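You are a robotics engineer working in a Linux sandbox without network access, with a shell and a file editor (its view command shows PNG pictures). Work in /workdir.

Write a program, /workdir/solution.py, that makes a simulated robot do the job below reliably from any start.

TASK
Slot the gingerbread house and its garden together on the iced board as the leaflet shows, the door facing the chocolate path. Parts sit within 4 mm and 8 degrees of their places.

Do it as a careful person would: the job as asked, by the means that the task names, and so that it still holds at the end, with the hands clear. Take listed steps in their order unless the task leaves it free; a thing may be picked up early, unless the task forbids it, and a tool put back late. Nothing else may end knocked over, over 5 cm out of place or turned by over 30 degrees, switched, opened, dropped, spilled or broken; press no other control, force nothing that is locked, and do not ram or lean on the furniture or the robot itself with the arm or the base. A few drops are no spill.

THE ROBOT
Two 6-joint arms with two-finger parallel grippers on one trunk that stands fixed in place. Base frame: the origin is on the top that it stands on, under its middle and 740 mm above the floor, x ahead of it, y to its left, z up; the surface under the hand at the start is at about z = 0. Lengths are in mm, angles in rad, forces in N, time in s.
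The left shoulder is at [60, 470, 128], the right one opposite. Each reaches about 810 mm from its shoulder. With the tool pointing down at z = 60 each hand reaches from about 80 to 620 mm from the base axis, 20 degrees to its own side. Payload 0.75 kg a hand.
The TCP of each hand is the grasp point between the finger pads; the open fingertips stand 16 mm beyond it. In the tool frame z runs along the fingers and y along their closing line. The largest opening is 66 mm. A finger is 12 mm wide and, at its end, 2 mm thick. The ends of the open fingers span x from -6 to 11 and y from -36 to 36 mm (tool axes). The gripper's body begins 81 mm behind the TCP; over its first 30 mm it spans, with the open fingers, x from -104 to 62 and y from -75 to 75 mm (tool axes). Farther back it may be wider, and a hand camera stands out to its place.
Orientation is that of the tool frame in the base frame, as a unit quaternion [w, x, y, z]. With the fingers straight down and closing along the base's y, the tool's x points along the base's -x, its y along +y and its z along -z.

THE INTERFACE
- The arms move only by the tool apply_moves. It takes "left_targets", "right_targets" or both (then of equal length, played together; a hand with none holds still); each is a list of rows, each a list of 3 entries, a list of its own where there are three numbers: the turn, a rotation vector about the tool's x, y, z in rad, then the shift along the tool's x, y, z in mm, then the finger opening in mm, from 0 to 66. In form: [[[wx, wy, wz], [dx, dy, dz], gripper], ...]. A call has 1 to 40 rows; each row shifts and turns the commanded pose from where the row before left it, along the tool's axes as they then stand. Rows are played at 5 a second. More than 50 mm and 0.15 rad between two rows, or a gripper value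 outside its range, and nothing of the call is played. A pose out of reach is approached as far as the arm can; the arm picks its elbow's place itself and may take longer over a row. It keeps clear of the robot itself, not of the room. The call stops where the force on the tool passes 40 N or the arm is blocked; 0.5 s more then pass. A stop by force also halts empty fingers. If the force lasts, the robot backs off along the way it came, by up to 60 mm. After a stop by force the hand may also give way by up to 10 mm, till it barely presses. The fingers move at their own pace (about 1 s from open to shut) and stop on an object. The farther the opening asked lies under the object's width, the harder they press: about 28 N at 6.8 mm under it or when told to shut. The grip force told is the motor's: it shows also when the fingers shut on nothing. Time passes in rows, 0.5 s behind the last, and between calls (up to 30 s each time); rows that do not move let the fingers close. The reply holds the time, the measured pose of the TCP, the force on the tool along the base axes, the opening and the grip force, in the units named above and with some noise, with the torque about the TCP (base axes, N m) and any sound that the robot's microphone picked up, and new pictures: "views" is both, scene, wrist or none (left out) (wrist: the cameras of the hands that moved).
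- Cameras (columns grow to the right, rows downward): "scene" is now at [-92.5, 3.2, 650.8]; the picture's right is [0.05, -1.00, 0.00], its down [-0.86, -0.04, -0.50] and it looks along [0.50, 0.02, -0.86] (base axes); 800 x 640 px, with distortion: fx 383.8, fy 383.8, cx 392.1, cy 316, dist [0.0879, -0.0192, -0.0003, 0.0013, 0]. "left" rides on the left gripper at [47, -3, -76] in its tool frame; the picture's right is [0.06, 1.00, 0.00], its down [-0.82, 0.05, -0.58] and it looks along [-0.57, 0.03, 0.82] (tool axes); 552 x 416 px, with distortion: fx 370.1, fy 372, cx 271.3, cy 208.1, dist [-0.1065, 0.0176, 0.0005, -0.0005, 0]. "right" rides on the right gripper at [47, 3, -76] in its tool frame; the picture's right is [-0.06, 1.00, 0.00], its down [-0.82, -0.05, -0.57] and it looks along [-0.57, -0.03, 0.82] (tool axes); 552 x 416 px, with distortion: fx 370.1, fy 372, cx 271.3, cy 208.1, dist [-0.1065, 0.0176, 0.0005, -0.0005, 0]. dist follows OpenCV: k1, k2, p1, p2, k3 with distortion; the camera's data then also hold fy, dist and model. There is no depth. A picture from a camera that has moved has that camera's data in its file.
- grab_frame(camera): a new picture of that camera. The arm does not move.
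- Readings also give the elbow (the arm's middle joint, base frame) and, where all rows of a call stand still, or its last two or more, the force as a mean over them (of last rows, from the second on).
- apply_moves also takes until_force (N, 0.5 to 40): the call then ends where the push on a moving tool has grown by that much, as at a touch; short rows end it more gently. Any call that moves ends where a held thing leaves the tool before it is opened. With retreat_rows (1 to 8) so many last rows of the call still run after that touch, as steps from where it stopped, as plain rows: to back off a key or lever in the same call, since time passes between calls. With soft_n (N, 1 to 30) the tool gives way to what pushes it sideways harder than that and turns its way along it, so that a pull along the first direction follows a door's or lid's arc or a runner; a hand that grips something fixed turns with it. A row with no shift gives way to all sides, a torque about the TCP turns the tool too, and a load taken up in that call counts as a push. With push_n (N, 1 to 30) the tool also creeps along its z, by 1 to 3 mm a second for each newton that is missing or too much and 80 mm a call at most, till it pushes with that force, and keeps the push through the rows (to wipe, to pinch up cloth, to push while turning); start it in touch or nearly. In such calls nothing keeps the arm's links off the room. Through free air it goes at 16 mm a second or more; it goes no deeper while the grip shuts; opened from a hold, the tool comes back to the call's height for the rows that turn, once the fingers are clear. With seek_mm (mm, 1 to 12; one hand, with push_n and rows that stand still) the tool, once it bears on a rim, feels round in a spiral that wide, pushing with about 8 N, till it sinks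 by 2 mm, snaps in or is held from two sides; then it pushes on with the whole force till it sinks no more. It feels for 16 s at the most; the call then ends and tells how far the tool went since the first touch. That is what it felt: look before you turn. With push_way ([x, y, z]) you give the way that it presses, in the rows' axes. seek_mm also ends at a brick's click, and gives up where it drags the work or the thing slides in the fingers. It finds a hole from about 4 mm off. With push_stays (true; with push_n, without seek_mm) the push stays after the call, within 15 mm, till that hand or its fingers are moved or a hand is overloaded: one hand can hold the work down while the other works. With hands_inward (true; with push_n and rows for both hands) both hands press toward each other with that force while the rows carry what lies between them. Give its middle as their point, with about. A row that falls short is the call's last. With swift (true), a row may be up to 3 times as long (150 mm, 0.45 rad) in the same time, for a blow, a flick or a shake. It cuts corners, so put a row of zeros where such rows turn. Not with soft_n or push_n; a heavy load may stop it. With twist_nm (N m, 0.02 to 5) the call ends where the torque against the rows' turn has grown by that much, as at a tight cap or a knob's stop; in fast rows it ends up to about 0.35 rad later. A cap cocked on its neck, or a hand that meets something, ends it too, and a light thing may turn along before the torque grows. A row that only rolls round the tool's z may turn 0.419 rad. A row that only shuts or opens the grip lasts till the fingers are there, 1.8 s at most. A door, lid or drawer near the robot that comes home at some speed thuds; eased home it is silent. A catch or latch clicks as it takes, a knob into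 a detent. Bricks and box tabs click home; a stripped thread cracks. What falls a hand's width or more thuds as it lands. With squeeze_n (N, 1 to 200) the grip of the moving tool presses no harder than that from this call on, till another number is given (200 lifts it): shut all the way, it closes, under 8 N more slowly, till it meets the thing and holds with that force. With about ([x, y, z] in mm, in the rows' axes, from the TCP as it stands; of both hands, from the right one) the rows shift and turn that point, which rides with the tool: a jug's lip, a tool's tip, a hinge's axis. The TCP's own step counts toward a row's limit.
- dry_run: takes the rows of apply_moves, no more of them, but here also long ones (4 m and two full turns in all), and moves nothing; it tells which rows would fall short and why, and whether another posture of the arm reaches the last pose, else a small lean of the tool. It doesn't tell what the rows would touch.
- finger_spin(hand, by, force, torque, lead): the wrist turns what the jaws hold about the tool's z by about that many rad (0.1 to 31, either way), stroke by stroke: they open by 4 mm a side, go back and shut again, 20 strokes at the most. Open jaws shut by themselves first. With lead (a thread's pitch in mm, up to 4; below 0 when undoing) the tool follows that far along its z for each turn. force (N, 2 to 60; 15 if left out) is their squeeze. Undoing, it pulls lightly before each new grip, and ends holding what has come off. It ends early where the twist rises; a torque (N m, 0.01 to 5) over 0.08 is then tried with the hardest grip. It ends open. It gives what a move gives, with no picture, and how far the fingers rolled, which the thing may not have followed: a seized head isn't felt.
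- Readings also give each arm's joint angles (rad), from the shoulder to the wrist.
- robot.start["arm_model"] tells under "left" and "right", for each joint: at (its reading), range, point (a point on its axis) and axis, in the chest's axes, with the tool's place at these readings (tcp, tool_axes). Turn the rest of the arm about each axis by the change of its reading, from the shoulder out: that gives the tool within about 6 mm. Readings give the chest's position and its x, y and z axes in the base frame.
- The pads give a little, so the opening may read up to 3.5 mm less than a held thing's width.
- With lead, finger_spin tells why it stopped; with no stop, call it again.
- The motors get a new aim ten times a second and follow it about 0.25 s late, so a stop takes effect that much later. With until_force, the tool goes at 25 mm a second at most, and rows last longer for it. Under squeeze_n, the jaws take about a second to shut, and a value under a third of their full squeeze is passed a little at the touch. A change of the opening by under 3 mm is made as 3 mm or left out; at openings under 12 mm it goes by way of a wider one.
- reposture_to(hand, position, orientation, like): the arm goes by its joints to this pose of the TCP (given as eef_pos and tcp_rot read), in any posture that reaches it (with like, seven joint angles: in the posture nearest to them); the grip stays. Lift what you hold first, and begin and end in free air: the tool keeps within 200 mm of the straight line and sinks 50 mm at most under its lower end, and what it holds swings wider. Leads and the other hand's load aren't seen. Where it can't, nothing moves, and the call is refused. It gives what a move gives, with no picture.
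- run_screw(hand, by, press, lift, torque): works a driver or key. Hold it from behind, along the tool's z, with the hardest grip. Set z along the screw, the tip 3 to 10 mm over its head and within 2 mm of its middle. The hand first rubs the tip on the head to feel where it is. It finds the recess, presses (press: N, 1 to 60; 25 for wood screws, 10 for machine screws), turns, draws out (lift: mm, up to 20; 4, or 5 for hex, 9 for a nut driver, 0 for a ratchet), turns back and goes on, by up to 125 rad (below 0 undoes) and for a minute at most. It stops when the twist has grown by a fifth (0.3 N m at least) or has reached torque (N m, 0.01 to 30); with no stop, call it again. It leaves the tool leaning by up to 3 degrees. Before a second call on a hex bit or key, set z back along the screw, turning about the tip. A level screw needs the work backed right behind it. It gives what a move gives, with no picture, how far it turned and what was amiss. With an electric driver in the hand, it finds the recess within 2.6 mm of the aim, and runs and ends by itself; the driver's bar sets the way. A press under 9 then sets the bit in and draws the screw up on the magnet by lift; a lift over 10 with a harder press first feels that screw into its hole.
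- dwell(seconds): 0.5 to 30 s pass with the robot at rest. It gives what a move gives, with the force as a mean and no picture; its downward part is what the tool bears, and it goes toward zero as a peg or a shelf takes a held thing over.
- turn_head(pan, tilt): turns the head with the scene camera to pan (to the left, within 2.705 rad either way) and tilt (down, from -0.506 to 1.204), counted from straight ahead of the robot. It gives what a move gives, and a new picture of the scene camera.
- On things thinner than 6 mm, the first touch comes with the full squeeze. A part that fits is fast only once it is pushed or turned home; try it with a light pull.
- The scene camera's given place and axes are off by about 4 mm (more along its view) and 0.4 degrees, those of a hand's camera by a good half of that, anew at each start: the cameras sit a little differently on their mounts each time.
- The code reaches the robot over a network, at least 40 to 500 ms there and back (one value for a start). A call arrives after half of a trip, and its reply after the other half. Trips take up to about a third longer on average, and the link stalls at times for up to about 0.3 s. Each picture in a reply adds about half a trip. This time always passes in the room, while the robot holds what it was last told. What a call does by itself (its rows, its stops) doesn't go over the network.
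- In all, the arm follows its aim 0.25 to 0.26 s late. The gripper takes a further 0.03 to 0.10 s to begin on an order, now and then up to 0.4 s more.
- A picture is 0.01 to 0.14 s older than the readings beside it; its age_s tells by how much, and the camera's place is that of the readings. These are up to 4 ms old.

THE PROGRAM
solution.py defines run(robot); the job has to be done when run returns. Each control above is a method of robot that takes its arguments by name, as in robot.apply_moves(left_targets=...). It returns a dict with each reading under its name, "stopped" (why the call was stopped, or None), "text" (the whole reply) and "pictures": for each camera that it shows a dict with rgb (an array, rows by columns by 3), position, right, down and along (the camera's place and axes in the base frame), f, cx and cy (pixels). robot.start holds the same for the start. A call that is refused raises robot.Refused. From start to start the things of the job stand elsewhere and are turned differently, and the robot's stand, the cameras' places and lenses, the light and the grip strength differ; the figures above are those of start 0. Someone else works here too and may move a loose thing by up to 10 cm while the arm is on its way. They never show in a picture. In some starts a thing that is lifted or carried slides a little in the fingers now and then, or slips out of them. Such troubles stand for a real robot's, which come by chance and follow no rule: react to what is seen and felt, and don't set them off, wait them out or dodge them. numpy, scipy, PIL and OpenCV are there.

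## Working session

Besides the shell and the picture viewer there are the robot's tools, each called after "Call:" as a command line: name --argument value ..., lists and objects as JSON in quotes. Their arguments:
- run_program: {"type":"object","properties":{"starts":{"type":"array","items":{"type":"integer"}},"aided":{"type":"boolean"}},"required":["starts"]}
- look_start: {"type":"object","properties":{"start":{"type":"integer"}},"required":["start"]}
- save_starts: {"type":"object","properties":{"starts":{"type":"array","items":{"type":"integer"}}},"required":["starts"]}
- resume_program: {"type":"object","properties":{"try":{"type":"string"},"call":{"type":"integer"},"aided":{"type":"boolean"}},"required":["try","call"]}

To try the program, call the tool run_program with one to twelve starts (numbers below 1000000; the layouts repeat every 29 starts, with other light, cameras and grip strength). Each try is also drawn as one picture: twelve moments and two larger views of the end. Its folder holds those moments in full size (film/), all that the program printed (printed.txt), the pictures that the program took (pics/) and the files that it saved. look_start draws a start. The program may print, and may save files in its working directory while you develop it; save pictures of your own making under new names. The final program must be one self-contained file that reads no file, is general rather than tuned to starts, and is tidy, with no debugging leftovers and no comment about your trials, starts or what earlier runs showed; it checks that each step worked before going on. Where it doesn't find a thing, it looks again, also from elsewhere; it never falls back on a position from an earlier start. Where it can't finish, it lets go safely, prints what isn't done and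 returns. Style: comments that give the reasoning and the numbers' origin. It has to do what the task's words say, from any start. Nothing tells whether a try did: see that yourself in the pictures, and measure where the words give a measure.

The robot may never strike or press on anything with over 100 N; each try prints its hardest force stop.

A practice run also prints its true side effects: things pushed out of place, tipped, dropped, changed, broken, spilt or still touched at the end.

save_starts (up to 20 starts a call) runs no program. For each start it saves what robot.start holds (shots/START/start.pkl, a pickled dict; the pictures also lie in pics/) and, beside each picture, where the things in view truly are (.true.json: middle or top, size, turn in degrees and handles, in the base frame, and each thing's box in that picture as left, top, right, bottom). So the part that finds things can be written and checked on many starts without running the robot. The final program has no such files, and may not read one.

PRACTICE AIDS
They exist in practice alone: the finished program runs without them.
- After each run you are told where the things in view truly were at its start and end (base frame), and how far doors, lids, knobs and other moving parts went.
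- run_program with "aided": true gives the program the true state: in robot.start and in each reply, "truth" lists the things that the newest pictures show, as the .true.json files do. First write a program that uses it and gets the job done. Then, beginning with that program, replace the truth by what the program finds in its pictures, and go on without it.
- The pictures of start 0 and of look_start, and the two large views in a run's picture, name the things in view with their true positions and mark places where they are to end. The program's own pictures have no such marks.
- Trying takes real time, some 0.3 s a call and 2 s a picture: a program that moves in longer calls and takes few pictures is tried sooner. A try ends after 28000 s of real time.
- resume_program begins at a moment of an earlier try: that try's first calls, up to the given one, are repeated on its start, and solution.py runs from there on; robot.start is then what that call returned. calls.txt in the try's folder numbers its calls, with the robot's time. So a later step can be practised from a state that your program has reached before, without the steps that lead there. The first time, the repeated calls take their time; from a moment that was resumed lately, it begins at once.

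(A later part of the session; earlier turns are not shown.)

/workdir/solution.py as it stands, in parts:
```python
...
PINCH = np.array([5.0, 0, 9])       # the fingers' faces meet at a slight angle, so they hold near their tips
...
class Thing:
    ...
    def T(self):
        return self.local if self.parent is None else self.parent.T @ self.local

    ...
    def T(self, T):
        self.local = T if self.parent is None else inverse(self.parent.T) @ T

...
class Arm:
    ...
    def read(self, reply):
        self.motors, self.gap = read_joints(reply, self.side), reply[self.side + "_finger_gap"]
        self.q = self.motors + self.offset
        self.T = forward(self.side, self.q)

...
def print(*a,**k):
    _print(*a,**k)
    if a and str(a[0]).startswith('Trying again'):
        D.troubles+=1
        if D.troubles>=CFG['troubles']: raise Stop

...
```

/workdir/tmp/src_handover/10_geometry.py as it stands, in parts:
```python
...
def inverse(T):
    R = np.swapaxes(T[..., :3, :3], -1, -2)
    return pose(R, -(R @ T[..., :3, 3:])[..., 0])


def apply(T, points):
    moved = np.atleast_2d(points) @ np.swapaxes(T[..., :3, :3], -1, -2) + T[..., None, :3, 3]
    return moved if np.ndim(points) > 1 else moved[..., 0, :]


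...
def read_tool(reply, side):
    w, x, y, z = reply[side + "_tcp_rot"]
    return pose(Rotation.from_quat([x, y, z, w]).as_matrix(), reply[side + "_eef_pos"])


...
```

```bash
cd /workdir && W=210 ./pl | grep -v "^$" | grep -v " find " | cut -c1-200 | head -120
```

```text
   2    2    2s  fitting leaflet True [ 517.6 -199.5] -84.6 0.41/550
   5   11    9s  fitting board True [328.   40.8] -90.2 0.98/369
   5   11    9s  fitting leaflet True [ 522.3 -201.7] -84.6 0.55/639
   5   11   11s  fitting rack True [352.6 402.7] -80.3 0.77/954
   5   11   12s  fitting tray True [ 352.8 -219.7] -82.9 0.60/503
  17   58   33s  calib (array([  0.9,   5.8,  -9.5,   7. , -12.4,  38.7]), array([ 1. , -1.8,  2.7,  1.8,  1. ,  0.8])) (array([-0.,  0., -0.,  0., -0., -0.]), array([0., 0., 0., 0., 0., 0.])) res [1.
  30  105   56s  calib (array([ -1.1,   6. , -10.6,   6.8, -12.5,  36.8]), array([ 0.7, -2. ,  3. ,  1.9,  1.3,  1.1])) (array([  7.9,   5.6,  -5.8, -25.8, -20.1,  52.9]), array([ 0.7, -0.8, -1.5, -0.
  33  112   60s  fitting board True [329.8  34.8] -89.9 0.98/369
  33  112   60s  fitting leaflet True [ 525.8 -208. ] -84.2 0.52/639
  33  112   60s  fitting rack True [352.9 396.4] -80.1 0.81/956
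  33  112   60s  fitting tray True [ 354.8 -224.9] -82.5 0.63/503
  33  112   60s  overview
  37  123   67s  seek tray True [ 354.1 -224.9] 0.74/341 0.50/203
  37  123   67s  identify at [ 271.1 -364.3   15. ]
  43  149   87s  identify at [ 391.7 -349.5   15. ]
  49  174  105s  identify at [ 278.9 -135.9   15. ]
  53  184  112s  identify at [ 420.1 -104.1   15. ]
  57  196  121s  identify at [ 310.  -215.9   15. ]
  62  211  130s  overview roo 0.31/516 roo 0.27/520
  62  211  146s  route lollipop right 11.9 [ 0.  4. 33.] w6 z[-0. -1.  0.] b18 ('via', True, array([88.5,  0. ,  3.2])) 16s
  62  211  159s  route lollipop right 11.2 [ 0.  5. 33.] w6 z[-0.  -1.  -0.3] b18 ('via', True, array([  68.4, -168.2,    3.2])) 13s
  62  211  159s  TAKE right lollipop [ 0.  5. 33.] w6 z[-0.  -1.  -0.3] b18
  65  251  170s   pin lollipop True 0.92/63 moved [-0.8 -0.2 -0. ] [ 0.2 -0.8 -0.4] est-true [ 3.9 -0.8  1.7] tilt 94/90 yaw 137/137
  73  260  173s   shut right 5.6
  79  265  176s  INSERT right lollipop [ 202.6 -261.7    3.2]
  83  278  184s    pin lollipop True  moved [ 2.1  1.3 -3.3] [ 0.2 -5.8  0.5] est-true [ 4.6  0.6 -0.1] tilt 85/84 yaw 121/119
  83  278  184s   measured 0.85/44 0.75/37 board 0.00/0 0.00/0 off goal [-2.   0.3 19.8] [-0.  -6.1  0.7] miss 19.9 6.2 cams 0.4 0.5
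  89  284  188s    pin lollipop True  moved [-0.1 -0.6  0.5] [ 0.6 -0.8 -0.5] est-true [4.  0.5 0.1] tilt 89/89 yaw 119/119
  89  284  188s   measured 0.86/46 board 0.00/0 off goal [-0.  -0.5  0.9] [ 0.5 -0.9 -1. ] miss 1.0 1.5 cams 0.0
 101  296  193s    pin lollipop True  moved [ 0.5 -0.3 -0. ] [-1.2  0.8  0.1] est-true [ 4.5  0.2 -0.8] tilt 90/90 yaw 119/119
 101  296  193s   measured 0.95/52 0.72/98 board 0.00/0 0.00/0 off goal [ 0.3 -1.2  0.8] [-0.9 -0.2 -0.9] miss 1.5 1.3 cams 0.5 0.5
 102  297  194s  overview roo 0.25/62
 102  297  208s  route lollipop right 11.9 [ 0.  4. 33.] w6 z[-0. -1.  0.] b18 ('via', True, array([88.5,  0. ,  3.2])) 14s
 102  297  208s  TAKE right lollipop [ 0.  4. 33.] w6 z[-0. -1.  0.] b18
 106  325  216s   pin lollipop True 0.86/81 moved [ 0.2 -0.6 -0.2] [-0.7 -0.2  0.3] est-true [ 4.7 -1.  -1.5] tilt 90/90 yaw 138/138
 114  334  219s   shut right 6.0
 120  339  222s  INSERT right lollipop [  34.4 -241.3    3.2]
 126  356  232s    pin lollipop True  moved [ 0.6  0.2 -1.5] [-0.4 -0.5  0.3] est-true [ 4.8 -1.2 -1.1] tilt 90/90 yaw 91/90
 126  356  232s   measured 0.88/39 0.63/34 0.72/39 board 1.00/3 0.88/24 0.00/0 off goal [-0.7 -0.5 21. ] [-0.3 -0.1  0.8] miss 21.0 0.8 cams 0.4 0.8 0.4
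 139  370  240s    pin lollipop True  moved [0.2 0.3 0.1] [ 1.4 -0.2 -0.1] est-true [ 4.8 -0.5 -0.6] tilt 90/90 yaw 90/89
 139  370  240s   measured 0.84/37 0.76/86 board 0.00/0 0.90/22 off goal [-0.5 -0.2  1.6] [ 1.9  0.3 -0.4] miss 1.7 1.9 cams 0.6 0.8
 149  380  245s    pin lollipop True  moved [ 0.4  1.2 -0.8] [-1.4 -0.3  0.2] est-true [ 4.9  0.1 -0.9] tilt 90/90 yaw 90/89
 149  380  245s   measured 0.89/77 0.77/98 board 1.00/9 0.89/21 off goal [-0.3  0.6  1.2] [ 0.1  0.  -0.3] miss 1.4 0.3 cams 0.5 0.7
 150  381  246s  overview roo 0.40/55
 150  381  247s  route lollipop left 3.9 [ 0.  6. 58.] w30 z[-0.  -0.9 -0.5] b24  1s
 150  381  248s  route lollipop left 4.1 [ 0.  6. 58.] w30 z[-0.3 -0.7 -0.7] b24  1s
 150  381  248s  TAKE left lollipop [ 0.  6. 58.] w30 z[-0.  -0.9 -0.5] b24
 154  397  253s   pin lollipop True 0.93/74 moved [-0.4  1.  -0.8] [-0.1  1.   0.1] est-true [ 4.2  0.6 -1.4] tilt 91/90 yaw 90/89
 164  406  256s   slide left 37 in 10, short 2.8, aside 0.5 f [5.3, -6.0, 5.6]
 165  408  257s   shut left 28.0
 172  414  260s  INSERT left lollipop [-36. -75.  14.]
 179  442  276s    pin lollipop True  moved [ 1.7 -0.3 -0.2] [-1.   0.7 -0.7] est-true [ 5.5  0.7 -0.7] tilt 1/1 yaw -91/-90
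 179  442  276s   measured 0.79/76 0.81/94 0.78/94 board 0.00/0 0.94/103 0.97/160 off goal [ 3.6 -1.4 28.9] [-0.7  0.1 -1.3] miss 29.1 1.5 cams 2.8 1.2 0.5
 192  457  285s    pin lollipop True  moved [-0.9  1.2 -0.4] [ 0.4 -4.  -3.9] est-true [ 3.5  0.7 -1.1] tilt 5/1 yaw -94/-89
 192  457  285s   measured 0.84/76 0.31/78 board 0.92/20 0.99/163 off goal [ 1.3  0.4 -0.2] [ 0.8 -4.6 -2.7] miss 1.7 5.4 cams 1.0 0.4
 202  467  290s    pin lollipop True  moved [ 1.9  1.3 -0.1] [-1.1  3.2  4.1] est-true [ 5.   0.9 -0.9] tilt 1/0 yaw -89/-89
 202  467  290s   measured 0.88/74 0.71/88 board 0.94/16 0.99/203 off goal [ 0.1  0.  -0. ] [-0.2 -0.2  2.4] miss 0.2 2.4 cams 1.3 0.2
 203  469  293s  overview roo 0.24/182
 203  469  294s  route lollipop right 4.4 [ 0.  6. 58.] w30 z[-0.2 -0.9 -0.5] b24  1s
 203  469  294s  TAKE right lollipop [ 0.  6. 58.] w30 z[-0.2 -0.9 -0.5] b24
 207  484  300s   pin lollipop True 0.73/74 moved [ 0.2 -0.1  0.1] [0.2 0.2 0. ] est-true [ 4.6 -0.3 -0.8] tilt 90/90 yaw 119/119
 216  492  303s   slide right 38 in 9, short 3.2, aside 0.2 f [4.6, 10.0, 5.6]
 217  494  304s   shut right 28.4
 224  500  307s  INSERT right lollipop [ 36. -75.  14.]
 231  523  321s    pin lollipop True  moved [ 1.7 -0.1 -0.4] [0.7 0.  1. ] est-true [ 4.9 -0.6 -0.8] tilt 1/0 yaw -89/-89
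 231  523  321s   measured 0.86/76 0.76/90 0.75/94 board 1.00/4 0.98/147 0.97/58 off goal [ 2.2 -1.1 26.4] [ 0.2 -0.8  1.1] miss 26.5 1.4 cams 1.8 0.6 0.3
 242  538  329s    pin lollipop True  moved [ 0.5 -0.7 -1.3] [0.  0.5 1.2] est-true [ 5.  -0.5 -1.5] tilt 0/1 yaw -89/-90
 242  538  329s   measured 0.81/76 0.63/83 board 0.99/25 0.98/134 off goal [ 0.4 -0.3  0.2] [-0.3 -0.4  1.7] miss 0.6 1.8 cams 2.2 0.4
 254  550  334s    pin lollipop True  moved [-0.5  2.8 -0.8] [-4.4  0.1 -2.2] est-true [ 4.4 -0.6 -0.9] tilt 5/5 yaw -90/-91
 254  550  334s   measured 0.88/74 0.67/86 board 0.98/35 0.99/144 off goal [-0.5 -0.3 -0.1] [-4.9 -0.1 -1.3] miss 2.9 5.1 cams 0.9 0.3
 255  552  335s  overview roo 0.26/136
 255  552  336s  route fence right 2.0 [ 0.  0. 33.] w8 z[-0.3  0.  -1. ] b42  1s
 255  552  336s  route fence right 2.0 [ 0.  0. 33.] w8 z[-0.3  0.  -1. ] b42  0s
 255  552  336s  TAKE right fence [ 0.  0. 33.] w8 z[-0.3  0.  -1. ] b42
 258  562  339s   pin fence True 0.98/26 moved [-0.6  0.2 -0.1] [-0.1  0.1 -0.3] est-true [ 4.7 -1.  -0.1] tilt 0/0 yaw -83/-83
 273  577  344s   shut right 7.0
 274  578  344s    !! right stopped in row 1 (right hand): the held thing left the tool; the commanded pose is now the measured one ['heard: crash'] [0.5, -0.3, 0.0]
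Trying again: the right arm stopped: stopped in row 1 (right hand): the held thing left the tool; the commanded pose is now the measured one.
 275  579  345s  RECOVER
 276  581  346s   LOSE fence
 288  603  355s   fitting board True [329.7  34.9] -89.9 0.82/542
 288  603  355s   fitting leaflet True [ 525.9 -208.2] -84.1 0.52/639
 288  603  355s   fitting rack True [352.8 396.4] -80.1 0.80/956
 288  603  355s   fitting tray True [ 357.7 -225.5] -82.0 0.66/1522
 289  605  356s   fitting board True [329.7  34.9] -89.9 0.83/542
 289  605  356s   fitting leaflet True [ 525.9 -208.2] -84.1 0.52/639
 289  605  356s   fitting rack True [352.8 396.4] -80.1 0.80/956
 289  605  357s   fitting tray True [ 357.7 -225.5] -82.0 0.66/1522
 289  605  357s   overview
 296  622  364s   identify at [ 569.9 -306.1   15. ]
 300  633  369s   identify at [ 404.5 -220.2   15. ]
 304  646  376s   identify at [ 379.5 -240.5   15. ]
 316  690  393s  route fence right 2.0 [ 0.  0. 33.] w8 z[-0.3  0.  -1. ] b42  0s
 316  690  393s  TAKE right fence [ 0.  0. 33.] w8 z[-0.3  0.  -1. ] b42
 319  698  396s   pin fence True 0.98/27 moved [-0.7  0.3 -0.3] [-0.3 -0.3 -0.2] est-true [ 5.4 -0.2 -0.3] tilt 0/0 yaw -83/-83
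 332  710  400s   shut right 7.2
 339  717  405s  INSERT right fence [ -98. -100.   14.]
 345  734  419s    pin fence True  moved [ 0.6  0.3 -0.2] [ 0.   0.3 -0.3] est-true [5.3 0.1 0.1] tilt 0/0 yaw -90/-91
 345  734  419s   measured 0.83/41 0.91/127 0.87/111 board 0.98/32 0.97/125 0.98/156 off goal [ 0.8  0.5 29.2] [-0.3  0.2 -0.4] miss 29.2 0.6 cams 1.2 0.5 0.7
 361  748  427s   slide right 23 in 15, short 5.3, aside 0.7 f [5.3, 14.0, -1.3]
 364  754  432s    pin fence True  moved [-0.3 -0.3 -0.5] [-0.2 -1.2  0.1] est-true [ 4.3 -0.2 -0.2] tilt 2/2 yaw -90/-91
 364  754  432s   measured 0.95/30 0.89/108 board 0.97/21 0.98/111 off goal [0.1 0.3 5.7] [ 0.8 -0.6 -0.4] miss 5.7 1.1 cams 0.9 1.0
 372  762  438s    pin fence True  moved [-0.3 -0.2 -0.1] [-0.2 -1.   0. ] est-true [ 4.  -0.2 -0.5] tilt 2/2 yaw -90/-91
 372  762  438s   measured 0.95/30 0.90/106 board 0.97/18 0.98/114 off goal [ 0.4 -0.5  0.8] [ 0.5 -1.3 -0.3] miss 1.1 1.4 cams 1.3 0.7
 385  775  444s    pin fence True  moved [ 0.6  0.3 -0.7] [-0.6  0.6  0.1] est-true [ 5.  -0.7  0.1] tilt 1/0 yaw -90/-90
 385  775  444s   measured 0.94/24 0.90/151 board 0.96/34 0.97/111 off goal [ 0.7 -0.4  0.1] [-0.2 -0.5 -0.3] miss 0.8 0.6 cams 0.8 0.6
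 386  777  445s  overview
Trying again: no fence can be brought to its place.
 386  777  445s  RECOVER
 389  790  450s   fitting board True [329.5  34.9] -89.9 0.82/674
 389  790  450s   fitting leaflet True [ 525.9 -208.2] -84.1 0.52/639
 389  790  450s   fitting rack True [352.8 396.4] -80.1 0.80/956
 389  790  450s   fitting tray True [ 358.4 -225.4] -82.3 0.67/1371
 390  792  451s   fitting board True [329.5  34.9] -89.9 0.82/674
 390  792  452s   fitting leaflet True [ 525.9 -208.2] -84.1 0.52/639
 390  792  452s   fitting rack True [352.9 396.4] -80.1 0.81/956
 390  792  452s   fitting tray True [ 358.4 -225.4] -82.3 0.66/1371
 390  792  452s   overview
 390  792  452s   identify at [ 356.9 -225.7   15. ]
 395  805  459s   identify at [ 414.6 -233.7   15. ]
```

```bash
cd /workdir && ls runs/031_start0 | head -20; sed -n 268,278p runs/031_start0/calls.txt | cut -c1-250; cat dev/c1.py; ./py dev/c1.py 031 258-276; ./py dev/c1.py 031 326-336;  grep -n "finger_force\|squeeze" dev/xh*.py | head -20
```

```text
calls.pkl
calls.txt
dbg
film
film.png
pics
printed.txt
solution.py
state_0062.pkl
state_0102.pkl
state_0150.pkl
state_0203.pkl
state_0255.pkl
state_0316.pkl
state_0386.pkl
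state_0424.pkl
state_0456.pkl
268 571.1 s apply_moves
269 571.9 s apply_moves
270 572.8 s apply_moves
271 573.7 s apply_moves
272 574.5 s apply_moves
273 576.6 s apply_moves
274 578.1 s apply_moves
275 579.0 s reposture_to
276 580.6 s apply_moves
277 582.7 s apply_moves
278 583.6 s apply_moves
from lib import *
np.set_printoptions(precision=1)
d=sorted(glob.glob('runs/'+sys.argv[1]+'*'))[-1];C=pickle.load(open(d+'/calls.pkl','rb'))
def aim_of(i): return next((c[5] for c in C[i+1:] if c[1]==C[i][1]),C[i][5])
for r in sys.argv[2:]:
    a,b=map(int,r.split('-'));last=None
    for i,(n,side,name,q,m,aim,gap,f) in enumerate(C):
        if a<=n<=b:
            T=forward(side,q);aim=aim_of(i);tau=jacobian(side,q)[:3].T@f/1000
            if last is None or last[0]!=side: print(n,side,'q',(q*100).round(),T[:3,3],'lead',(1000*(aim-m)).round());T0=T
            else: print(n,'dpos',apply(T,70*Z)-apply(T0,70*Z),'dq',(1000*(m-last[1])).round(),'lead',(1000*(aim-m)).round(),'f',f)
            last=side,m,aim
258 right q [  50.   22.  175.   27.  109. -131.] [ 405.1 -228.5   97.9] lead [ -0. -19.  -9.  -0.   4.  -2.]
259 dpos [-1.7  3.1 -9.2] dq [  9.  13.  15.   3. -28.  -2.] lead [-0. -1.  0.  4. -5.  1.] f [1.9, -0.1, 3.9]
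260 dpos [ -1.5   2.9 -12.1] dq [ 1.  4.  5. -1. -8.  1.] lead [-6. -1. -3.  1. -2. -2.] f [0.2, 0.6, 3.9]
261 dpos [ -1.1   2.  -13.7] dq [-1.  4. -1. -2. -1.  1.] lead [ -5.  -5. -15.   2.   1.  -1.] f [-3.9, -1.8, 0.3]
262 dpos [ -0.2   2.7 -11.8] dq [ 0. -2. -3. -0.  1. -0.] lead [ -2. -37. -15.   0.   8.   0.] f [0.8, 0.8, -5.1]
263 dpos [ -0.    4.4 -15.6] dq [  3.   7.   5.   2. -14.   0.] lead [ 1. -3.  1.  3. -2. -1.] f [0.8, -0.5, 3.2]
264 dpos [  0.    5.9 -24.7] dq [  5.  17.   8.   1. -23.   1.] lead [ 2. -4.  6.  6. -8. -1.] f [2.6, 0.1, 3.9]
265 dpos [ -1.4   8.1 -32.5] dq [  7.  12.  10.   3. -22.  -0.] lead [ 0. -4.  2.  5. -5.  0.] f [2.3, 0.9, 4.0]
266 dpos [ -1.2   9.6 -37.4] dq [  3.   9.   5.   3. -16.  -2.] lead [ 0. -4.  2.  4. -3.  2.] f [2.6, -0.1, 4.0]
267 dpos [ -1.4   9.9 -41. ] dq [ 1.  7.  3.  2. -8. -3.] lead [ 1. -5.  2.  4. -5.  3.] f [2.4, -0.1, 5.1]
268 dpos [ -1.9   9.9 -43.8] dq [ 2.  3.  6. -0. -9. -2.] lead [ 1. -3. -2.  1. -1.  2.] f [1.4, 0.5, 3.8]
269 dpos [ -1.7  11.2 -45.4] dq [ 4.  6. -4. -3. -2.  1.] lead [ -1.  -5. -11.   4.  -7.  -2.] f [-7.5, -4.7, 1.0]
270 dpos [ -0.3  10.8 -46.4] dq [-0.  1.  1. -3. -7. -1.] lead [-2. -2.  1.  3. -3.  1.] f [1.2, 0.5, 4.5]
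271 dpos [ -0.8  10.8 -46.7] dq [ 1.  1. -0. -2.  1.  2.] lead [  1. -21.   3.   3.  -7.  -2.] f [4.2, 0.7, 0.3]
272 dpos [ -0.9  10.8 -46.9] dq [ 0.  0.  0.  0. -0. -0.] lead [  2. -21.   3.   1.  -7.  -0.] f [4.1, 1.5, 0.7]
273 dpos [ -1.8  10.7 -47.1] dq [ 2. -1.  1. -2.  1. -2.] lead [ -2. -20.  -7.   2.  -0.   2.] f [1.9, 1.3, -0.1]
274 dpos [ -1.6   9.2 -39.8] dq [  0. -14.  -8. -11.  20.  10.] lead [0. 0. 0. 0. 0. 0.] f [0.5, -0.3, 0.0]
275 dpos [ -1.9   9.3 -41.3] dq [ 1.  4. -0. -0. -1.  0.] lead [-1. -4.  0.  0.  1. -0.] f [1.6, 0.1, 1.9]
276 dpos [ -2.    8.7 -41.6] dq [ 0.  0. -0. -2.  1. -2.] lead [ -0. -21.  -6.   2.  -1.   1.] f [1.0, 0.7, -0.6]
326 right q [  58.   14.  199.   28.   91. -126.] [ 354.3 -224.9   64.2] lead [ 0. -2. -2.  2. -1. -0.]
327 dpos [-0.7  0.9 -5.1] dq [  3.  11.   5.   3. -13.  -2.] lead [ 0. -2. -4.  1. -0.  2.] f [0.4, -1.6, 2.4]
328 dpos [-1.6  1.3 -8.9] dq [ 4. 10.  0. -1. -5.  1.] lead [-1. -4. -3.  5. -4. -1.] f [-1.4, -2.4, 3.5]
329 dpos [ -0.4   1.7 -11.6] dq [ 1.  9. -3. -2. -6.  1.] lead [ -3.  -5. -13.   2.  -2.  -1.] f [-6.1, -4.4, 0.9]
330 dpos [  0.8   3.4 -12.5] dq [ 2.  3. -0.  2. -9.  0.] lead [ 1. -2. -2. -2.  2. -0.] f [1.7, 0.6, 4.2]
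331 dpos [ -0.6   3.6 -13.5] dq [ 4.  0.  3. -2. -2.  3.] lead [ -3. -18.  -0.   3.  -1.  -3.] f [4.6, 2.3, 0.4]
332 dpos [ -0.8   3.9 -13.3] dq [-0. -0.  0.  2. -0. -5.] lead [ -2. -18.  -8.  -2.   3.   5.] f [-0.1, 1.0, 0.6]
333 dpos [-1.   3.6 -7. ] dq [ -0. -12.  -8.  -5.  20.   6.] lead [ -2. -34. -15.  -2.   7.   5.] f [-0.8, 0.1, -6.2]
334 dpos [-1.2  4.1 -0.2] dq [ -0. -13.  -7.  -2.  18.   4.] lead [ -2. -32. -17.  -5.  10.   7.] f [-0.2, -0.4, -6.6]
335 dpos [-0.9  3.9  4.7] dq [-0. -8. -8. -4. 15.  6.] lead [ -2. -33. -16.  -2.   8.   4.] f [-0.5, 0.5, -6.6]
336 dpos [-1.   4.2  7.4] dq [ 0. -4. -6. -1. 10.  4.] lead [ -2. -35. -15.  -4.   8.  -3.] f [-0.4, 0.0, -6.4]
dev/xh.py:5:        print(tag,r['t'],*[(s[0],r[s+'_finger_gap'],r[s+'_finger_force'],r[s+'_ft_force'],r[s+'_eef_pos']) for s in ('left','right')],r['stopped'],[l for l in r['text'].split('\n') if 'heard' in l])
dev/xh2.py:7:            r=rows('right',o,4,squeeze_n=sq);bad='heard' in r['text']
dev/xh2.py:8:            print('%.1f/%.1f(%.1f)'%(r['left_finger_force'],r['right_finger_force'],r['right_finger_gap']),'CRASH'*bad,end='')
dev/xh3.py:8:        print((y0@read_tool(r,'right'))[:3,3].round(1),(l0@read_tool(r,'left'))[:3,3].round(1),r['left_finger_gap'],r['left_finger_force'],r['left_ft_force'],r['right_ft_force'],r['stopped'],'CRASH'*bad)
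```

```bash
cd /workdir && cat > dev/xf.py <<'E'

def run(robot):
    np.set_printoptions(suppress=True,precision=1,linewidth=200)
    T0=read_tool(robot.start,'right')
    def show(tag,r):
        bad='heard' in r['text']
        print(tag,r['t'],apply(inverse(T0)@read_tool(r,'right'),PINCH)-PINCH,'gap',r['right_finger_gap'],'F',r['right_finger_force'],'f',T0[:3,:3].T@r['right_ft_force'],r['stopped'] or '','CRASH'*bad)
        return bad
    def mv(d,o=0,n=1,**k): return robot.apply_moves(right_targets=[[[0,0,0],list(map(float,d)),o]]*n,**k)
    show('start',robot.start)
    exec(EXP)
E
cat > mx.sh <<'E'
#!/bin/bash
cd /workdir; cat src/10_geometry.py > solution.py; echo "PINCH=np.array([5.,0,9])" >> solution.py; python3 - <<'P'
import textwrap
s=open('/workdir/dev/xf.py').read().replace('    exec(EXP)',textwrap.indent(open('/workdir/tmp/x.py').read(),'    '))
open('/workdir/solution.py','a').write(s)
P
E
chmod +x mx.sh; cat > tmp/x.py <<'E'
for i in range(3): show('hold',mv((0,0,0)))
for i in range(24):
    if show('push %.1f'%(.5*i+.5),mv((0,.5,0))): break
E
./mx.sh
```

```text
(no output)
```

Call:
resume_program --try "031_start0" --call 273

```text
start 0: the program ran to its end; ended at 589 s after 14 calls; force stops 0; side effects: gb fence broken; picture: runs/032_start0/film.png
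truly, at the start (base frame, mm): iced house board middle [325.0, 35.0, 13.0], turned -90.0 degrees; gingerbread side wall middle [299.0, 388.0, 54.0], turned -80.0 degrees; door gable middle [348.0, 396.0, 67.0], turned -80.0 degrees; gingerbread roof panel middle [265.0, -364.0, 32.0], turned 7.0 degrees; biscuit tree middle [418.0, 286.0, 56.0], turned -80.0 degrees; biscuit fence middle [399.0, -218.0, 33.0], turned -83.0 degrees; lollipop middle [267.0, -155.0, 5.0], turned 137.0 degrees; gingerbread side wall middle [250.0, 379.0, 54.0], turned -80.0 degrees; window gable middle [398.0, 405.0, 67.0], turned -80.0 degrees; gingerbread roof panel middle [384.0, -349.0, 32.0], turned 7.0 degrees; biscuit tree middle [369.0, 278.0, 56.0], turned -80.0 degrees; biscuit fence middle [349.0, -224.0, 33.0], turned -83.0 degrees; lollipop middle [390.0, -118.0, 31.0], turned 138.0 degrees; gingerbread chimney middle [295.0, -227.0, 41.0], turned -94.0 degrees; gingerbread man middle [319.0, 269.0, 54.0], turned -80.0 degrees; biscuit snowman middle [270.0, 261.0, 54.0], turned -80.0 degrees
truly, at the end (base frame, mm): iced house board middle [325.0, 35.0, 13.0], turned -90.0 degrees; gingerbread side wall middle [299.0, 388.0, 54.0], turned -80.0 degrees; door gable middle [348.0, 396.0, 67.0], turned -80.0 degrees; gingerbread roof panel middle [265.0, -364.0, 32.0], turned 7.0 degrees; biscuit tree middle [418.0, 286.0, 56.0], turned -80.0 degrees; biscuit fence middle [-14650.0, 4050.0, -60715.0], turned -83.0 degrees; lollipop middle [250.0, 2.0, 51.0], turned -91.0 degrees; gingerbread side wall middle [250.0, 379.0, 54.0], turned -80.0 degrees; window gable middle [398.0, 405.0, 67.0], turned -80.0 degrees; gingerbread roof panel middle [384.0, -349.0, 32.0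], turned 7.0 degrees; biscuit tree middle [369.0, 278.0, 56.0], turned -80.0 degrees; biscuit fence middle [349.0, -224.0, 33.0], turned -83.0 degrees; lollipop middle [250.0, 71.0, 51.0], turned -89.0 degrees; gingerbread chimney middle [295.0, -227.0, 41.0], turned -94.0 degrees; gingerbread man middle [319.0, 269.0, 54.0], turned -80.0 degrees; biscuit snowman middle [270.0, 261.0, 54.0], turned -80.0 degrees
start 576.6 [-0. -0. -0.] gap 7.0 F 20.4 f [-0.9 -2.2 -0.2]  
hold 577.5 [-0.   0.  -0.1] gap 7.0 F 21.0 f [-0.3 -2.7  0. ]  
hold 578.3 [-0.  -0.1 -0.1] gap 7.0 F 20.8 f [-0.4 -2.4 -0. ]  
hold 579.2 [-0.  -0.1 -0.2] gap 7.0 F 21.0 f [-0.9 -2.1  0.2]  
push 0.5 580.0 [-0.  -0.2 -0.2] gap 7.0 F 21.1 f [-0.3 -2.3 -0.8]  
push 1.0 580.9 [ 0.  -0.4 -0.2] gap 7.0 F 20.9 f [-1.  -4.3 -0.1]  
push 1.5 581.8 [ 0.  -0.5 -0.2] gap 7.0 F 21.7 f [-2.  -6.1 -0.4]  
push 2.0 582.6 [ 0.  -0.4 -0.1] gap 7.0 F 20.6 f [-2.4 -5.5  0.9]  
push 2.5 583.5 [ 0.1 -0.2  0.1] gap 7.0 F 21.2 f [-3.2 -9.5 -2.5]  
push 3.0 584.4 [ 0.  -0.2  0.1] gap 7.0 F 21.1 f [-3.3 -7.9 -1.4]  
push 3.5 585.2 [ 0.1 -0.   0.1] gap 7.0 F 20.5 f [-2.1 -9.7 -1. ]  
push 4.0 586.1 [0.1 0.2 0.1] gap 7.0 F 20.5 f [ -3.6 -10.2  -0.8]  
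push 4.5 587.0 [0.1 0.4 0.1] gap 7.0 F 21.0 f [-3.  -9.8 -1. ]  
push 5.0 587.8 [0.1 0.4 0.1] gap 7.0 F 20.4 f [ -3.5 -10.2  -0.3]  
push 5.5 588.9 [0.5 1.8 1. ] gap 0.0 F 0.0 f [ 1.8  1.8 -0.3] stopped in row 1 (right hand): the held thing left the tool; the commanded pose is now the measured one CRASH
```

```bash
cd /workdir && cat > tmp/x.py <<'E'
for sq,o in ((6,6.5),(6,6),(6,5),(3,6),(3,5),(3,3),(4,0),(3,0),(6,0),(2,0),(6,4),(6,0)):
    print('sq',sq,'to',o,end=': ')
    for n in (7,1,3):
        r=mv((0,0,0),o,n,squeeze_n=sq);print('%.1f/%.1f'%(r['right_finger_gap'],r['right_finger_force']),'CRASH'*('heard' in r['text']),end=' ')
    r=mv((0,0,0),22,7);print('open',r['right_finger_gap'])
E
./mx.sh
```

```text
(no output)
```

Call:
resume_program --try "031_start0" --call 272

```text
start 0: the program ran to its end; ended at 664 s after 48 calls; force stops 0; side effects: none; picture: runs/033_start0/film.png
truly, at the start (base frame, mm): iced house board middle [325.0, 35.0, 13.0], turned -90.0 degrees; gingerbread side wall middle [299.0, 388.0, 54.0], turned -80.0 degrees; door gable middle [348.0, 396.0, 67.0], turned -80.0 degrees; gingerbread roof panel middle [265.0, -364.0, 32.0], turned 7.0 degrees; biscuit tree middle [418.0, 286.0, 56.0], turned -80.0 degrees; biscuit fence middle [399.0, -218.0, 33.0], turned -83.0 degrees; lollipop middle [267.0, -155.0, 5.0], turned 137.0 degrees; gingerbread side wall middle [250.0, 379.0, 54.0], turned -80.0 degrees; window gable middle [398.0, 405.0, 67.0], turned -80.0 degrees; gingerbread roof panel middle [384.0, -349.0, 32.0], turned 7.0 degrees; biscuit tree middle [369.0, 278.0, 56.0], turned -80.0 degrees; biscuit fence middle [349.0, -224.0, 33.0], turned -83.0 degrees; lollipop middle [390.0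, -118.0, 31.0], turned 138.0 degrees; gingerbread chimney middle [295.0, -227.0, 41.0], turned -94.0 degrees; gingerbread man middle [319.0, 269.0, 54.0], turned -80.0 degrees; biscuit snowman middle [270.0, 261.0, 54.0], turned -80.0 degrees
truly, at the end (base frame, mm): iced house board middle [325.0, 35.0, 13.0], turned -90.0 degrees; gingerbread side wall middle [299.0, 388.0, 54.0], turned -80.0 degrees; door gable middle [348.0, 396.0, 67.0], turned -80.0 degrees; gingerbread roof panel middle [265.0, -364.0, 32.0], turned 7.0 degrees; biscuit tree middle [418.0, 286.0, 56.0], turned -80.0 degrees; biscuit fence middle [398.0, -218.0, 33.0], turned -83.0 degrees; lollipop middle [250.0, 2.0, 51.0], turned -91.0 degrees; gingerbread side wall middle [250.0, 379.0, 54.0], turned -80.0 degrees; window gable middle [398.0, 405.0, 67.0], turned -80.0 degrees; gingerbread roof panel middle [384.0, -349.0, 32.0], turned 7.0 degrees; biscuit tree middle [369.0, 278.0, 56.0], turned -80.0 degrees; biscuit fence middle [349.0, -224.0, 33.0], turned -83.0 degrees; lollipop middle [250.0, 71.0, 51.0], turned -89.0 degrees; gingerbread chimney middle [295.0, -227.0, 41.0], turned -94.0 degrees; gingerbread man middle [319.0, 269.0, 54.0], turned -80.0 degrees; biscuit snowman middle [270.0, 261.0, 54.0], turned -80.0 degrees
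start 574.5 [0. 0. 0.] gap 26.4 F 0.1 f [-1.3 -4.3 -1. ]  
sq 6 to 6.5: 7.0/21.0  7.0/20.8  7.0/21.0  open 22.0
sq 6 to 6: 7.0/19.5  7.0/19.3  7.0/19.1  open 22.0
sq 6 to 5: 7.0/18.9  7.0/19.2  7.0/19.0  open 22.0
sq 3 to 6: 7.0/18.9  7.0/18.8  7.0/18.9  open 22.0
sq 3 to 5: 7.0/19.2  7.0/19.2  7.0/18.9  open 22.0
sq 3 to 3: 7.0/19.1  7.0/19.1  7.0/18.9  open 22.0
sq 4 to 0: 7.0/19.0  7.0/19.3  7.0/19.0  open 22.0
sq 3 to 0: 7.0/19.4  7.0/18.9  7.0/19.1  open 22.0
sq 6 to 0: 7.0/18.8  7.0/19.0  7.0/18.5  open 22.0
sq 2 to 0: 7.0/18.7  7.0/18.9  7.0/19.3  open 22.0
sq 6 to 4: 7.0/19.1  7.0/19.0  7.0/19.9  open 22.0
sq 6 to 0: 7.4/9.6  7.4/8.8  7.4/9.1  open 22.4
```

```bash
cd /workdir && cat > tmp/x.py <<'E'
def go(o,sq,ns=(1,1,5)):
    print('sq',sq,'to',o,end=': ')
    for n in ns:
        r=mv((0,0,0),o,n,squeeze_n=sq);print('%.1f/%.1f'%(r['right_finger_gap'],r['right_finger_force']),'CRASH'*('heard' in r['text']),end=' ')
for o in (11,10,9,8.5,8,7.5,7):
    go(o,6);print();mv((0,0,0),22,5)
for w in (12,13,14,15,16,17,18,20,24,30):
    r=mv((0,0,0),w,6);print('from',w,r['right_finger_gap'],end=' ');go(0,6,(7,1));print()
E
./mx.sh
```

```text
(no output)
```

Call:
resume_program --try "031_start0" --call 272

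```text
start 0: the program ran to its end; ended at 676 s after 58 calls; force stops 0; side effects: gb fence broken; picture: runs/034_start0/film.png
truly, at the start (base frame, mm): iced house board middle [325.0, 35.0, 13.0], turned -90.0 degrees; gingerbread side wall middle [299.0, 388.0, 54.0], turned -80.0 degrees; door gable middle [348.0, 396.0, 67.0], turned -80.0 degrees; gingerbread roof panel middle [265.0, -364.0, 32.0], turned 7.0 degrees; biscuit tree middle [418.0, 286.0, 56.0], turned -80.0 degrees; biscuit fence middle [399.0, -218.0, 33.0], turned -83.0 degrees; lollipop middle [267.0, -155.0, 5.0], turned 137.0 degrees; gingerbread side wall middle [250.0, 379.0, 54.0], turned -80.0 degrees; window gable middle [398.0, 405.0, 67.0], turned -80.0 degrees; gingerbread roof panel middle [384.0, -349.0, 32.0], turned 7.0 degrees; biscuit tree middle [369.0, 278.0, 56.0], turned -80.0 degrees; biscuit fence middle [349.0, -224.0, 33.0], turned -83.0 degrees; lollipop middle [390.0, -118.0, 31.0], turned 138.0 degrees; gingerbread chimney middle [295.0, -227.0, 41.0], turned -94.0 degrees; gingerbread man middle [319.0, 269.0, 54.0], turned -80.0 degrees; biscuit snowman middle [270.0, 261.0, 54.0], turned -80.0 degrees
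truly, at the end (base frame, mm): iced house board middle [325.0, 35.0, 13.0], turned -90.0 degrees; gingerbread side wall middle [299.0, 388.0, 54.0], turned -80.0 degrees; door gable middle [348.0, 396.0, 67.0], turned -80.0 degrees; gingerbread roof panel middle [265.0, -364.0, 32.0], turned 7.0 degrees; biscuit tree middle [418.0, 286.0, 56.0], turned -80.0 degrees; biscuit fence middle [-14650.0, 4050.0, -60715.0], turned -82.0 degrees; lollipop middle [250.0, 2.0, 51.0], turned -91.0 degrees; gingerbread side wall middle [250.0, 379.0, 54.0], turned -80.0 degrees; window gable middle [398.0, 405.0, 67.0], turned -80.0 degrees; gingerbread roof panel middle [384.0, -349.0, 32.0], turned 7.0 degrees; biscuit tree middle [369.0, 278.0, 56.0], turned -80.0 degrees; biscuit fence middle [349.0, -225.0, 33.0], turned -83.0 degrees; lollipop middle [250.0, 71.0, 51.0], turned -89.0 degrees; gingerbread chimney middle [295.0, -227.0, 41.0], turned -94.0 degrees; gingerbread man middle [319.0, 269.0, 54.0], turned -80.0 degrees; biscuit snowman middle [270.0, 261.0, 54.0], turned -80.0 degrees
start 574.5 [0. 0. 0.] gap 26.4 F 0.1 f [-1.3 -4.3 -1. ]  
sq 6 to 11: 11.6/0.0  11.6/0.0  11.6/0.1  
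sq 6 to 10: 11.6/0.1  14.6/0.0  11.2/0.1  
sq 6 to 9: 10.0/0.0  10.0/0.1  10.0/0.0  
sq 6 to 8.5: 10.4/0.0  10.4/0.1  10.2/0.1  
sq 6 to 8: 8.4/0.0  8.4/0.1  8.4/0.0  
sq 6 to 7.5: 7.8/2.0  7.8/1.9  7.8/2.4  
sq 6 to 7: 11.0/0.1  7.6/4.6  7.6/4.6  
from 12 11.6 sq 6 to 0: 7.0/20.4  7.0/20.9  
from 13 13.0 sq 6 to 0: 7.0/19.6  7.0/19.6  
from 14 14.0 sq 6 to 0: 7.6/4.2  7.6/4.5  
from 15 14.6 sq 6 to 0: 7.0/21.0  7.0/20.4  
from 16 16.0 sq 6 to 0: 7.0/19.4  7.0/19.8  
from 17 17.2 sq 6 to 0: 7.4/9.1  7.4/9.5  
from 18 18.4 sq 6 to 0: 7.0/20.5  7.0/20.4  
from 20 20.0 sq 6 to 0: 7.6/4.5  7.6/4.7  
from 24 23.6 sq 6 to 0: 0.0/0.1 CRASH 0.0/0.0  
from 30 30.0 sq 6 to 0: 0.0/0.1  0.0/0.1
```

```bash
cd /workdir && cat > tmp/x.py <<'E'
def go(o,sq,ns=(7,1,3)):
    print('sq',sq,'to',o,end=': ')
    for n in ns:
        r=mv((0,0,0),o,n,squeeze_n=sq);print('%.1f/%.1f'%(r['right_finger_gap'],r['right_finger_force']),'CRASH'*('heard' in r['text']),end=' ')
    print()
for sq,o in [(200,o) for o in (7.5,7,7,7,6.8,6.6,6.4,6.2,6,6,5.5)]+[(6,o) for o in (7,7,7,6.8,6.6)]+[(12,7),(12,6.5),(12,6),(200,5)]:
    go(o,sq);mv((0,0,0),22,5)
E
./mx.sh
```

```text
(no output)
```

Call:
resume_program --try "031_start0" --call 272

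```text
start 0: the program ran to its end; ended at 704 s after 80 calls; force stops 0; side effects: gb fence broken; picture: runs/035_start0/film.png
truly, at the start (base frame, mm): iced house board middle [325.0, 35.0, 13.0], turned -90.0 degrees; gingerbread side wall middle [299.0, 388.0, 54.0], turned -80.0 degrees; door gable middle [348.0, 396.0, 67.0], turned -80.0 degrees; gingerbread roof panel middle [265.0, -364.0, 32.0], turned 7.0 degrees; biscuit tree middle [418.0, 286.0, 56.0], turned -80.0 degrees; biscuit fence middle [399.0, -218.0, 33.0], turned -83.0 degrees; lollipop middle [267.0, -155.0, 5.0], turned 137.0 degrees; gingerbread side wall middle [250.0, 379.0, 54.0], turned -80.0 degrees; window gable middle [398.0, 405.0, 67.0], turned -80.0 degrees; gingerbread roof panel middle [384.0, -349.0, 32.0], turned 7.0 degrees; biscuit tree middle [369.0, 278.0, 56.0], turned -80.0 degrees; biscuit fence middle [349.0, -224.0, 33.0], turned -83.0 degrees; lollipop middle [390.0, -118.0, 31.0], turned 138.0 degrees; gingerbread chimney middle [295.0, -227.0, 41.0], turned -94.0 degrees; gingerbread man middle [319.0, 269.0, 54.0], turned -80.0 degrees; biscuit snowman middle [270.0, 261.0, 54.0], turned -80.0 degrees
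truly, at the end (base frame, mm): iced house board middle [325.0, 35.0, 13.0], turned -90.0 degrees; gingerbread side wall middle [299.0, 388.0, 54.0], turned -80.0 degrees; door gable middle [348.0, 396.0, 67.0], turned -80.0 degrees; gingerbread roof panel middle [265.0, -364.0, 32.0], turned 7.0 degrees; biscuit tree middle [418.0, 286.0, 56.0], turned -80.0 degrees; biscuit fence middle [-14650.0, 4050.0, -60715.0], turned -83.0 degrees; lollipop middle [250.0, 2.0, 51.0], turned -91.0 degrees; gingerbread side wall middle [250.0, 379.0, 54.0], turned -80.0 degrees; window gable middle [398.0, 405.0, 67.0], turned -80.0 degrees; gingerbread roof panel middle [384.0, -349.0, 32.0], turned 7.0 degrees; biscuit tree middle [369.0, 278.0, 56.0], turned -80.0 degrees; biscuit fence middle [349.0, -224.0, 33.0], turned -83.0 degrees; lollipop middle [250.0, 71.0, 51.0], turned -89.0 degrees; gingerbread chimney middle [295.0, -227.0, 41.0], turned -94.0 degrees; gingerbread man middle [319.0, 269.0, 54.0], turned -80.0 degrees; biscuit snowman middle [270.0, 261.0, 54.0], turned -80.0 degrees
start 574.5 [0. 0. 0.] gap 26.4 F 0.1 f [-1.3 -4.3 -1. ]  
sq 200 to 7.5: 7.8/3.1  7.8/2.8  7.8/3.0  
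sq 200 to 7: 11.0/0.0  7.0/20.9  7.8/2.1  
sq 200 to 7: 7.6/7.8  6.0/0.1 CRASH 6.0/0.0  
sq 200 to 7: 6.0/0.0  6.0/0.1  6.0/0.0  
sq 200 to 6.8: 6.0/0.0  6.0/0.0  6.0/0.0  
sq 200 to 6.6: 6.0/0.0  6.0/0.1  6.0/0.1  
sq 200 to 6.4: 6.0/0.0  6.0/0.1  6.0/0.0  
sq 200 to 6.2: 6.0/0.1  6.0/0.1  6.0/0.0  
sq 200 to 6: 6.0/0.2  6.0/0.0  6.0/0.1  
sq 200 to 6: 6.0/0.1  6.0/0.1  6.0/0.0  
sq 200 to 5.5: 6.0/0.1  6.0/0.0  6.0/0.1  
sq 6 to 7: 7.8/0.1  7.8/0.0  7.8/0.1  
sq 6 to 7: 8.0/0.0  8.0/0.0  8.0/0.0  
sq 6 to 7: 6.2/0.1  6.2/0.2  6.2/0.1  
sq 6 to 6.8: 8.4/0.0  8.4/0.0  8.4/0.0  
sq 6 to 6.6: 7.2/0.0  7.2/0.1  7.2/0.0  
sq 12 to 7: 8.6/0.1  8.6/0.1  8.6/0.0  
sq 12 to 6.5: 6.4/0.0  6.4/0.2  6.4/0.2  
sq 12 to 6: 6.0/0.1  6.0/0.1  6.0/0.0  
sq 200 to 5: 4.2/0.1  4.2/0.0  4.2/0.0
```

```bash
cd /workdir && cat > tmp/x.py <<'E'
def go(o,sq,ns=(7,1)):
    for n in ns:
        r=mv((0,0,0),o,n,squeeze_n=sq);print('%.1f/%.1f'%(r['right_finger_gap'],r['right_finger_force']),'CRASH'*('heard' in r['text']),end='')
        if 'heard' in r['text']: raise SystemExit
    print(end='| ')
try:
  for sq in (10,8.5,12,7.5):
    print('sq',sq,end=': ')
    for w in (13,15,16,18,20,22,24,26):
        mv((0,0,0),w,6);go(0,sq)
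    print()
except SystemExit: pass
E
./mx.sh
```

```text
(no output)
```

Call:
resume_program --try "031_start0" --call 272

```text
start 0: the program ran to its end; ended at 601 s after 14 calls; force stops 0; side effects: gb fence broken; picture: runs/036_start0/film.png
truly, at the start (base frame, mm): iced house board middle [325.0, 35.0, 13.0], turned -90.0 degrees; gingerbread side wall middle [299.0, 388.0, 54.0], turned -80.0 degrees; door gable middle [348.0, 396.0, 67.0], turned -80.0 degrees; gingerbread roof panel middle [265.0, -364.0, 32.0], turned 7.0 degrees; biscuit tree middle [418.0, 286.0, 56.0], turned -80.0 degrees; biscuit fence middle [399.0, -218.0, 33.0], turned -83.0 degrees; lollipop middle [267.0, -155.0, 5.0], turned 137.0 degrees; gingerbread side wall middle [250.0, 379.0, 54.0], turned -80.0 degrees; window gable middle [398.0, 405.0, 67.0], turned -80.0 degrees; gingerbread roof panel middle [384.0, -349.0, 32.0], turned 7.0 degrees; biscuit tree middle [369.0, 278.0, 56.0], turned -80.0 degrees; biscuit fence middle [349.0, -224.0, 33.0], turned -83.0 degrees; lollipop middle [390.0, -118.0, 31.0], turned 138.0 degrees; gingerbread chimney middle [295.0, -227.0, 41.0], turned -94.0 degrees; gingerbread man middle [319.0, 269.0, 54.0], turned -80.0 degrees; biscuit snowman middle [270.0, 261.0, 54.0], turned -80.0 degrees
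truly, at the end (base frame, mm): iced house board middle [325.0, 35.0, 13.0], turned -90.0 degrees; gingerbread side wall middle [299.0, 388.0, 54.0], turned -80.0 degrees; door gable middle [348.0, 396.0, 67.0], turned -80.0 degrees; gingerbread roof panel middle [265.0, -364.0, 32.0], turned 7.0 degrees; biscuit tree middle [418.0, 286.0, 56.0], turned -80.0 degrees; biscuit fence middle [-14651.0, 4050.0, -60715.0], turned -83.0 degrees; lollipop middle [250.0, 2.0, 51.0], turned -91.0 degrees; gingerbread side wall middle [250.0, 379.0, 54.0], turned -80.0 degrees; window gable middle [398.0, 405.0, 67.0], turned -80.0 degrees; gingerbread roof panel middle [384.0, -349.0, 32.0], turned 7.0 degrees; biscuit tree middle [369.0, 278.0, 56.0], turned -80.0 degrees; biscuit fence middle [349.0, -224.0, 33.0], turned -83.0 degrees; lollipop middle [250.0, 71.0, 51.0], turned -89.0 degrees; gingerbread chimney middle [295.0, -227.0, 41.0], turned -94.0 degrees; gingerbread man middle [319.0, 269.0, 54.0], turned -80.0 degrees; biscuit snowman middle [270.0, 261.0, 54.0], turned -80.0 degrees
start 574.5 [0. 0. 0.] gap 26.4 F 0.1 f [-1.3 -4.3 -1. ]  
sq 10: 7.0/20.8 7.0/20.3 | 7.0/19.5 7.0/19.4 | 7.4/8.1 7.4/8.5 | 7.2/15.2 7.2/15.9 | 0.0/0.0 CRASH
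```

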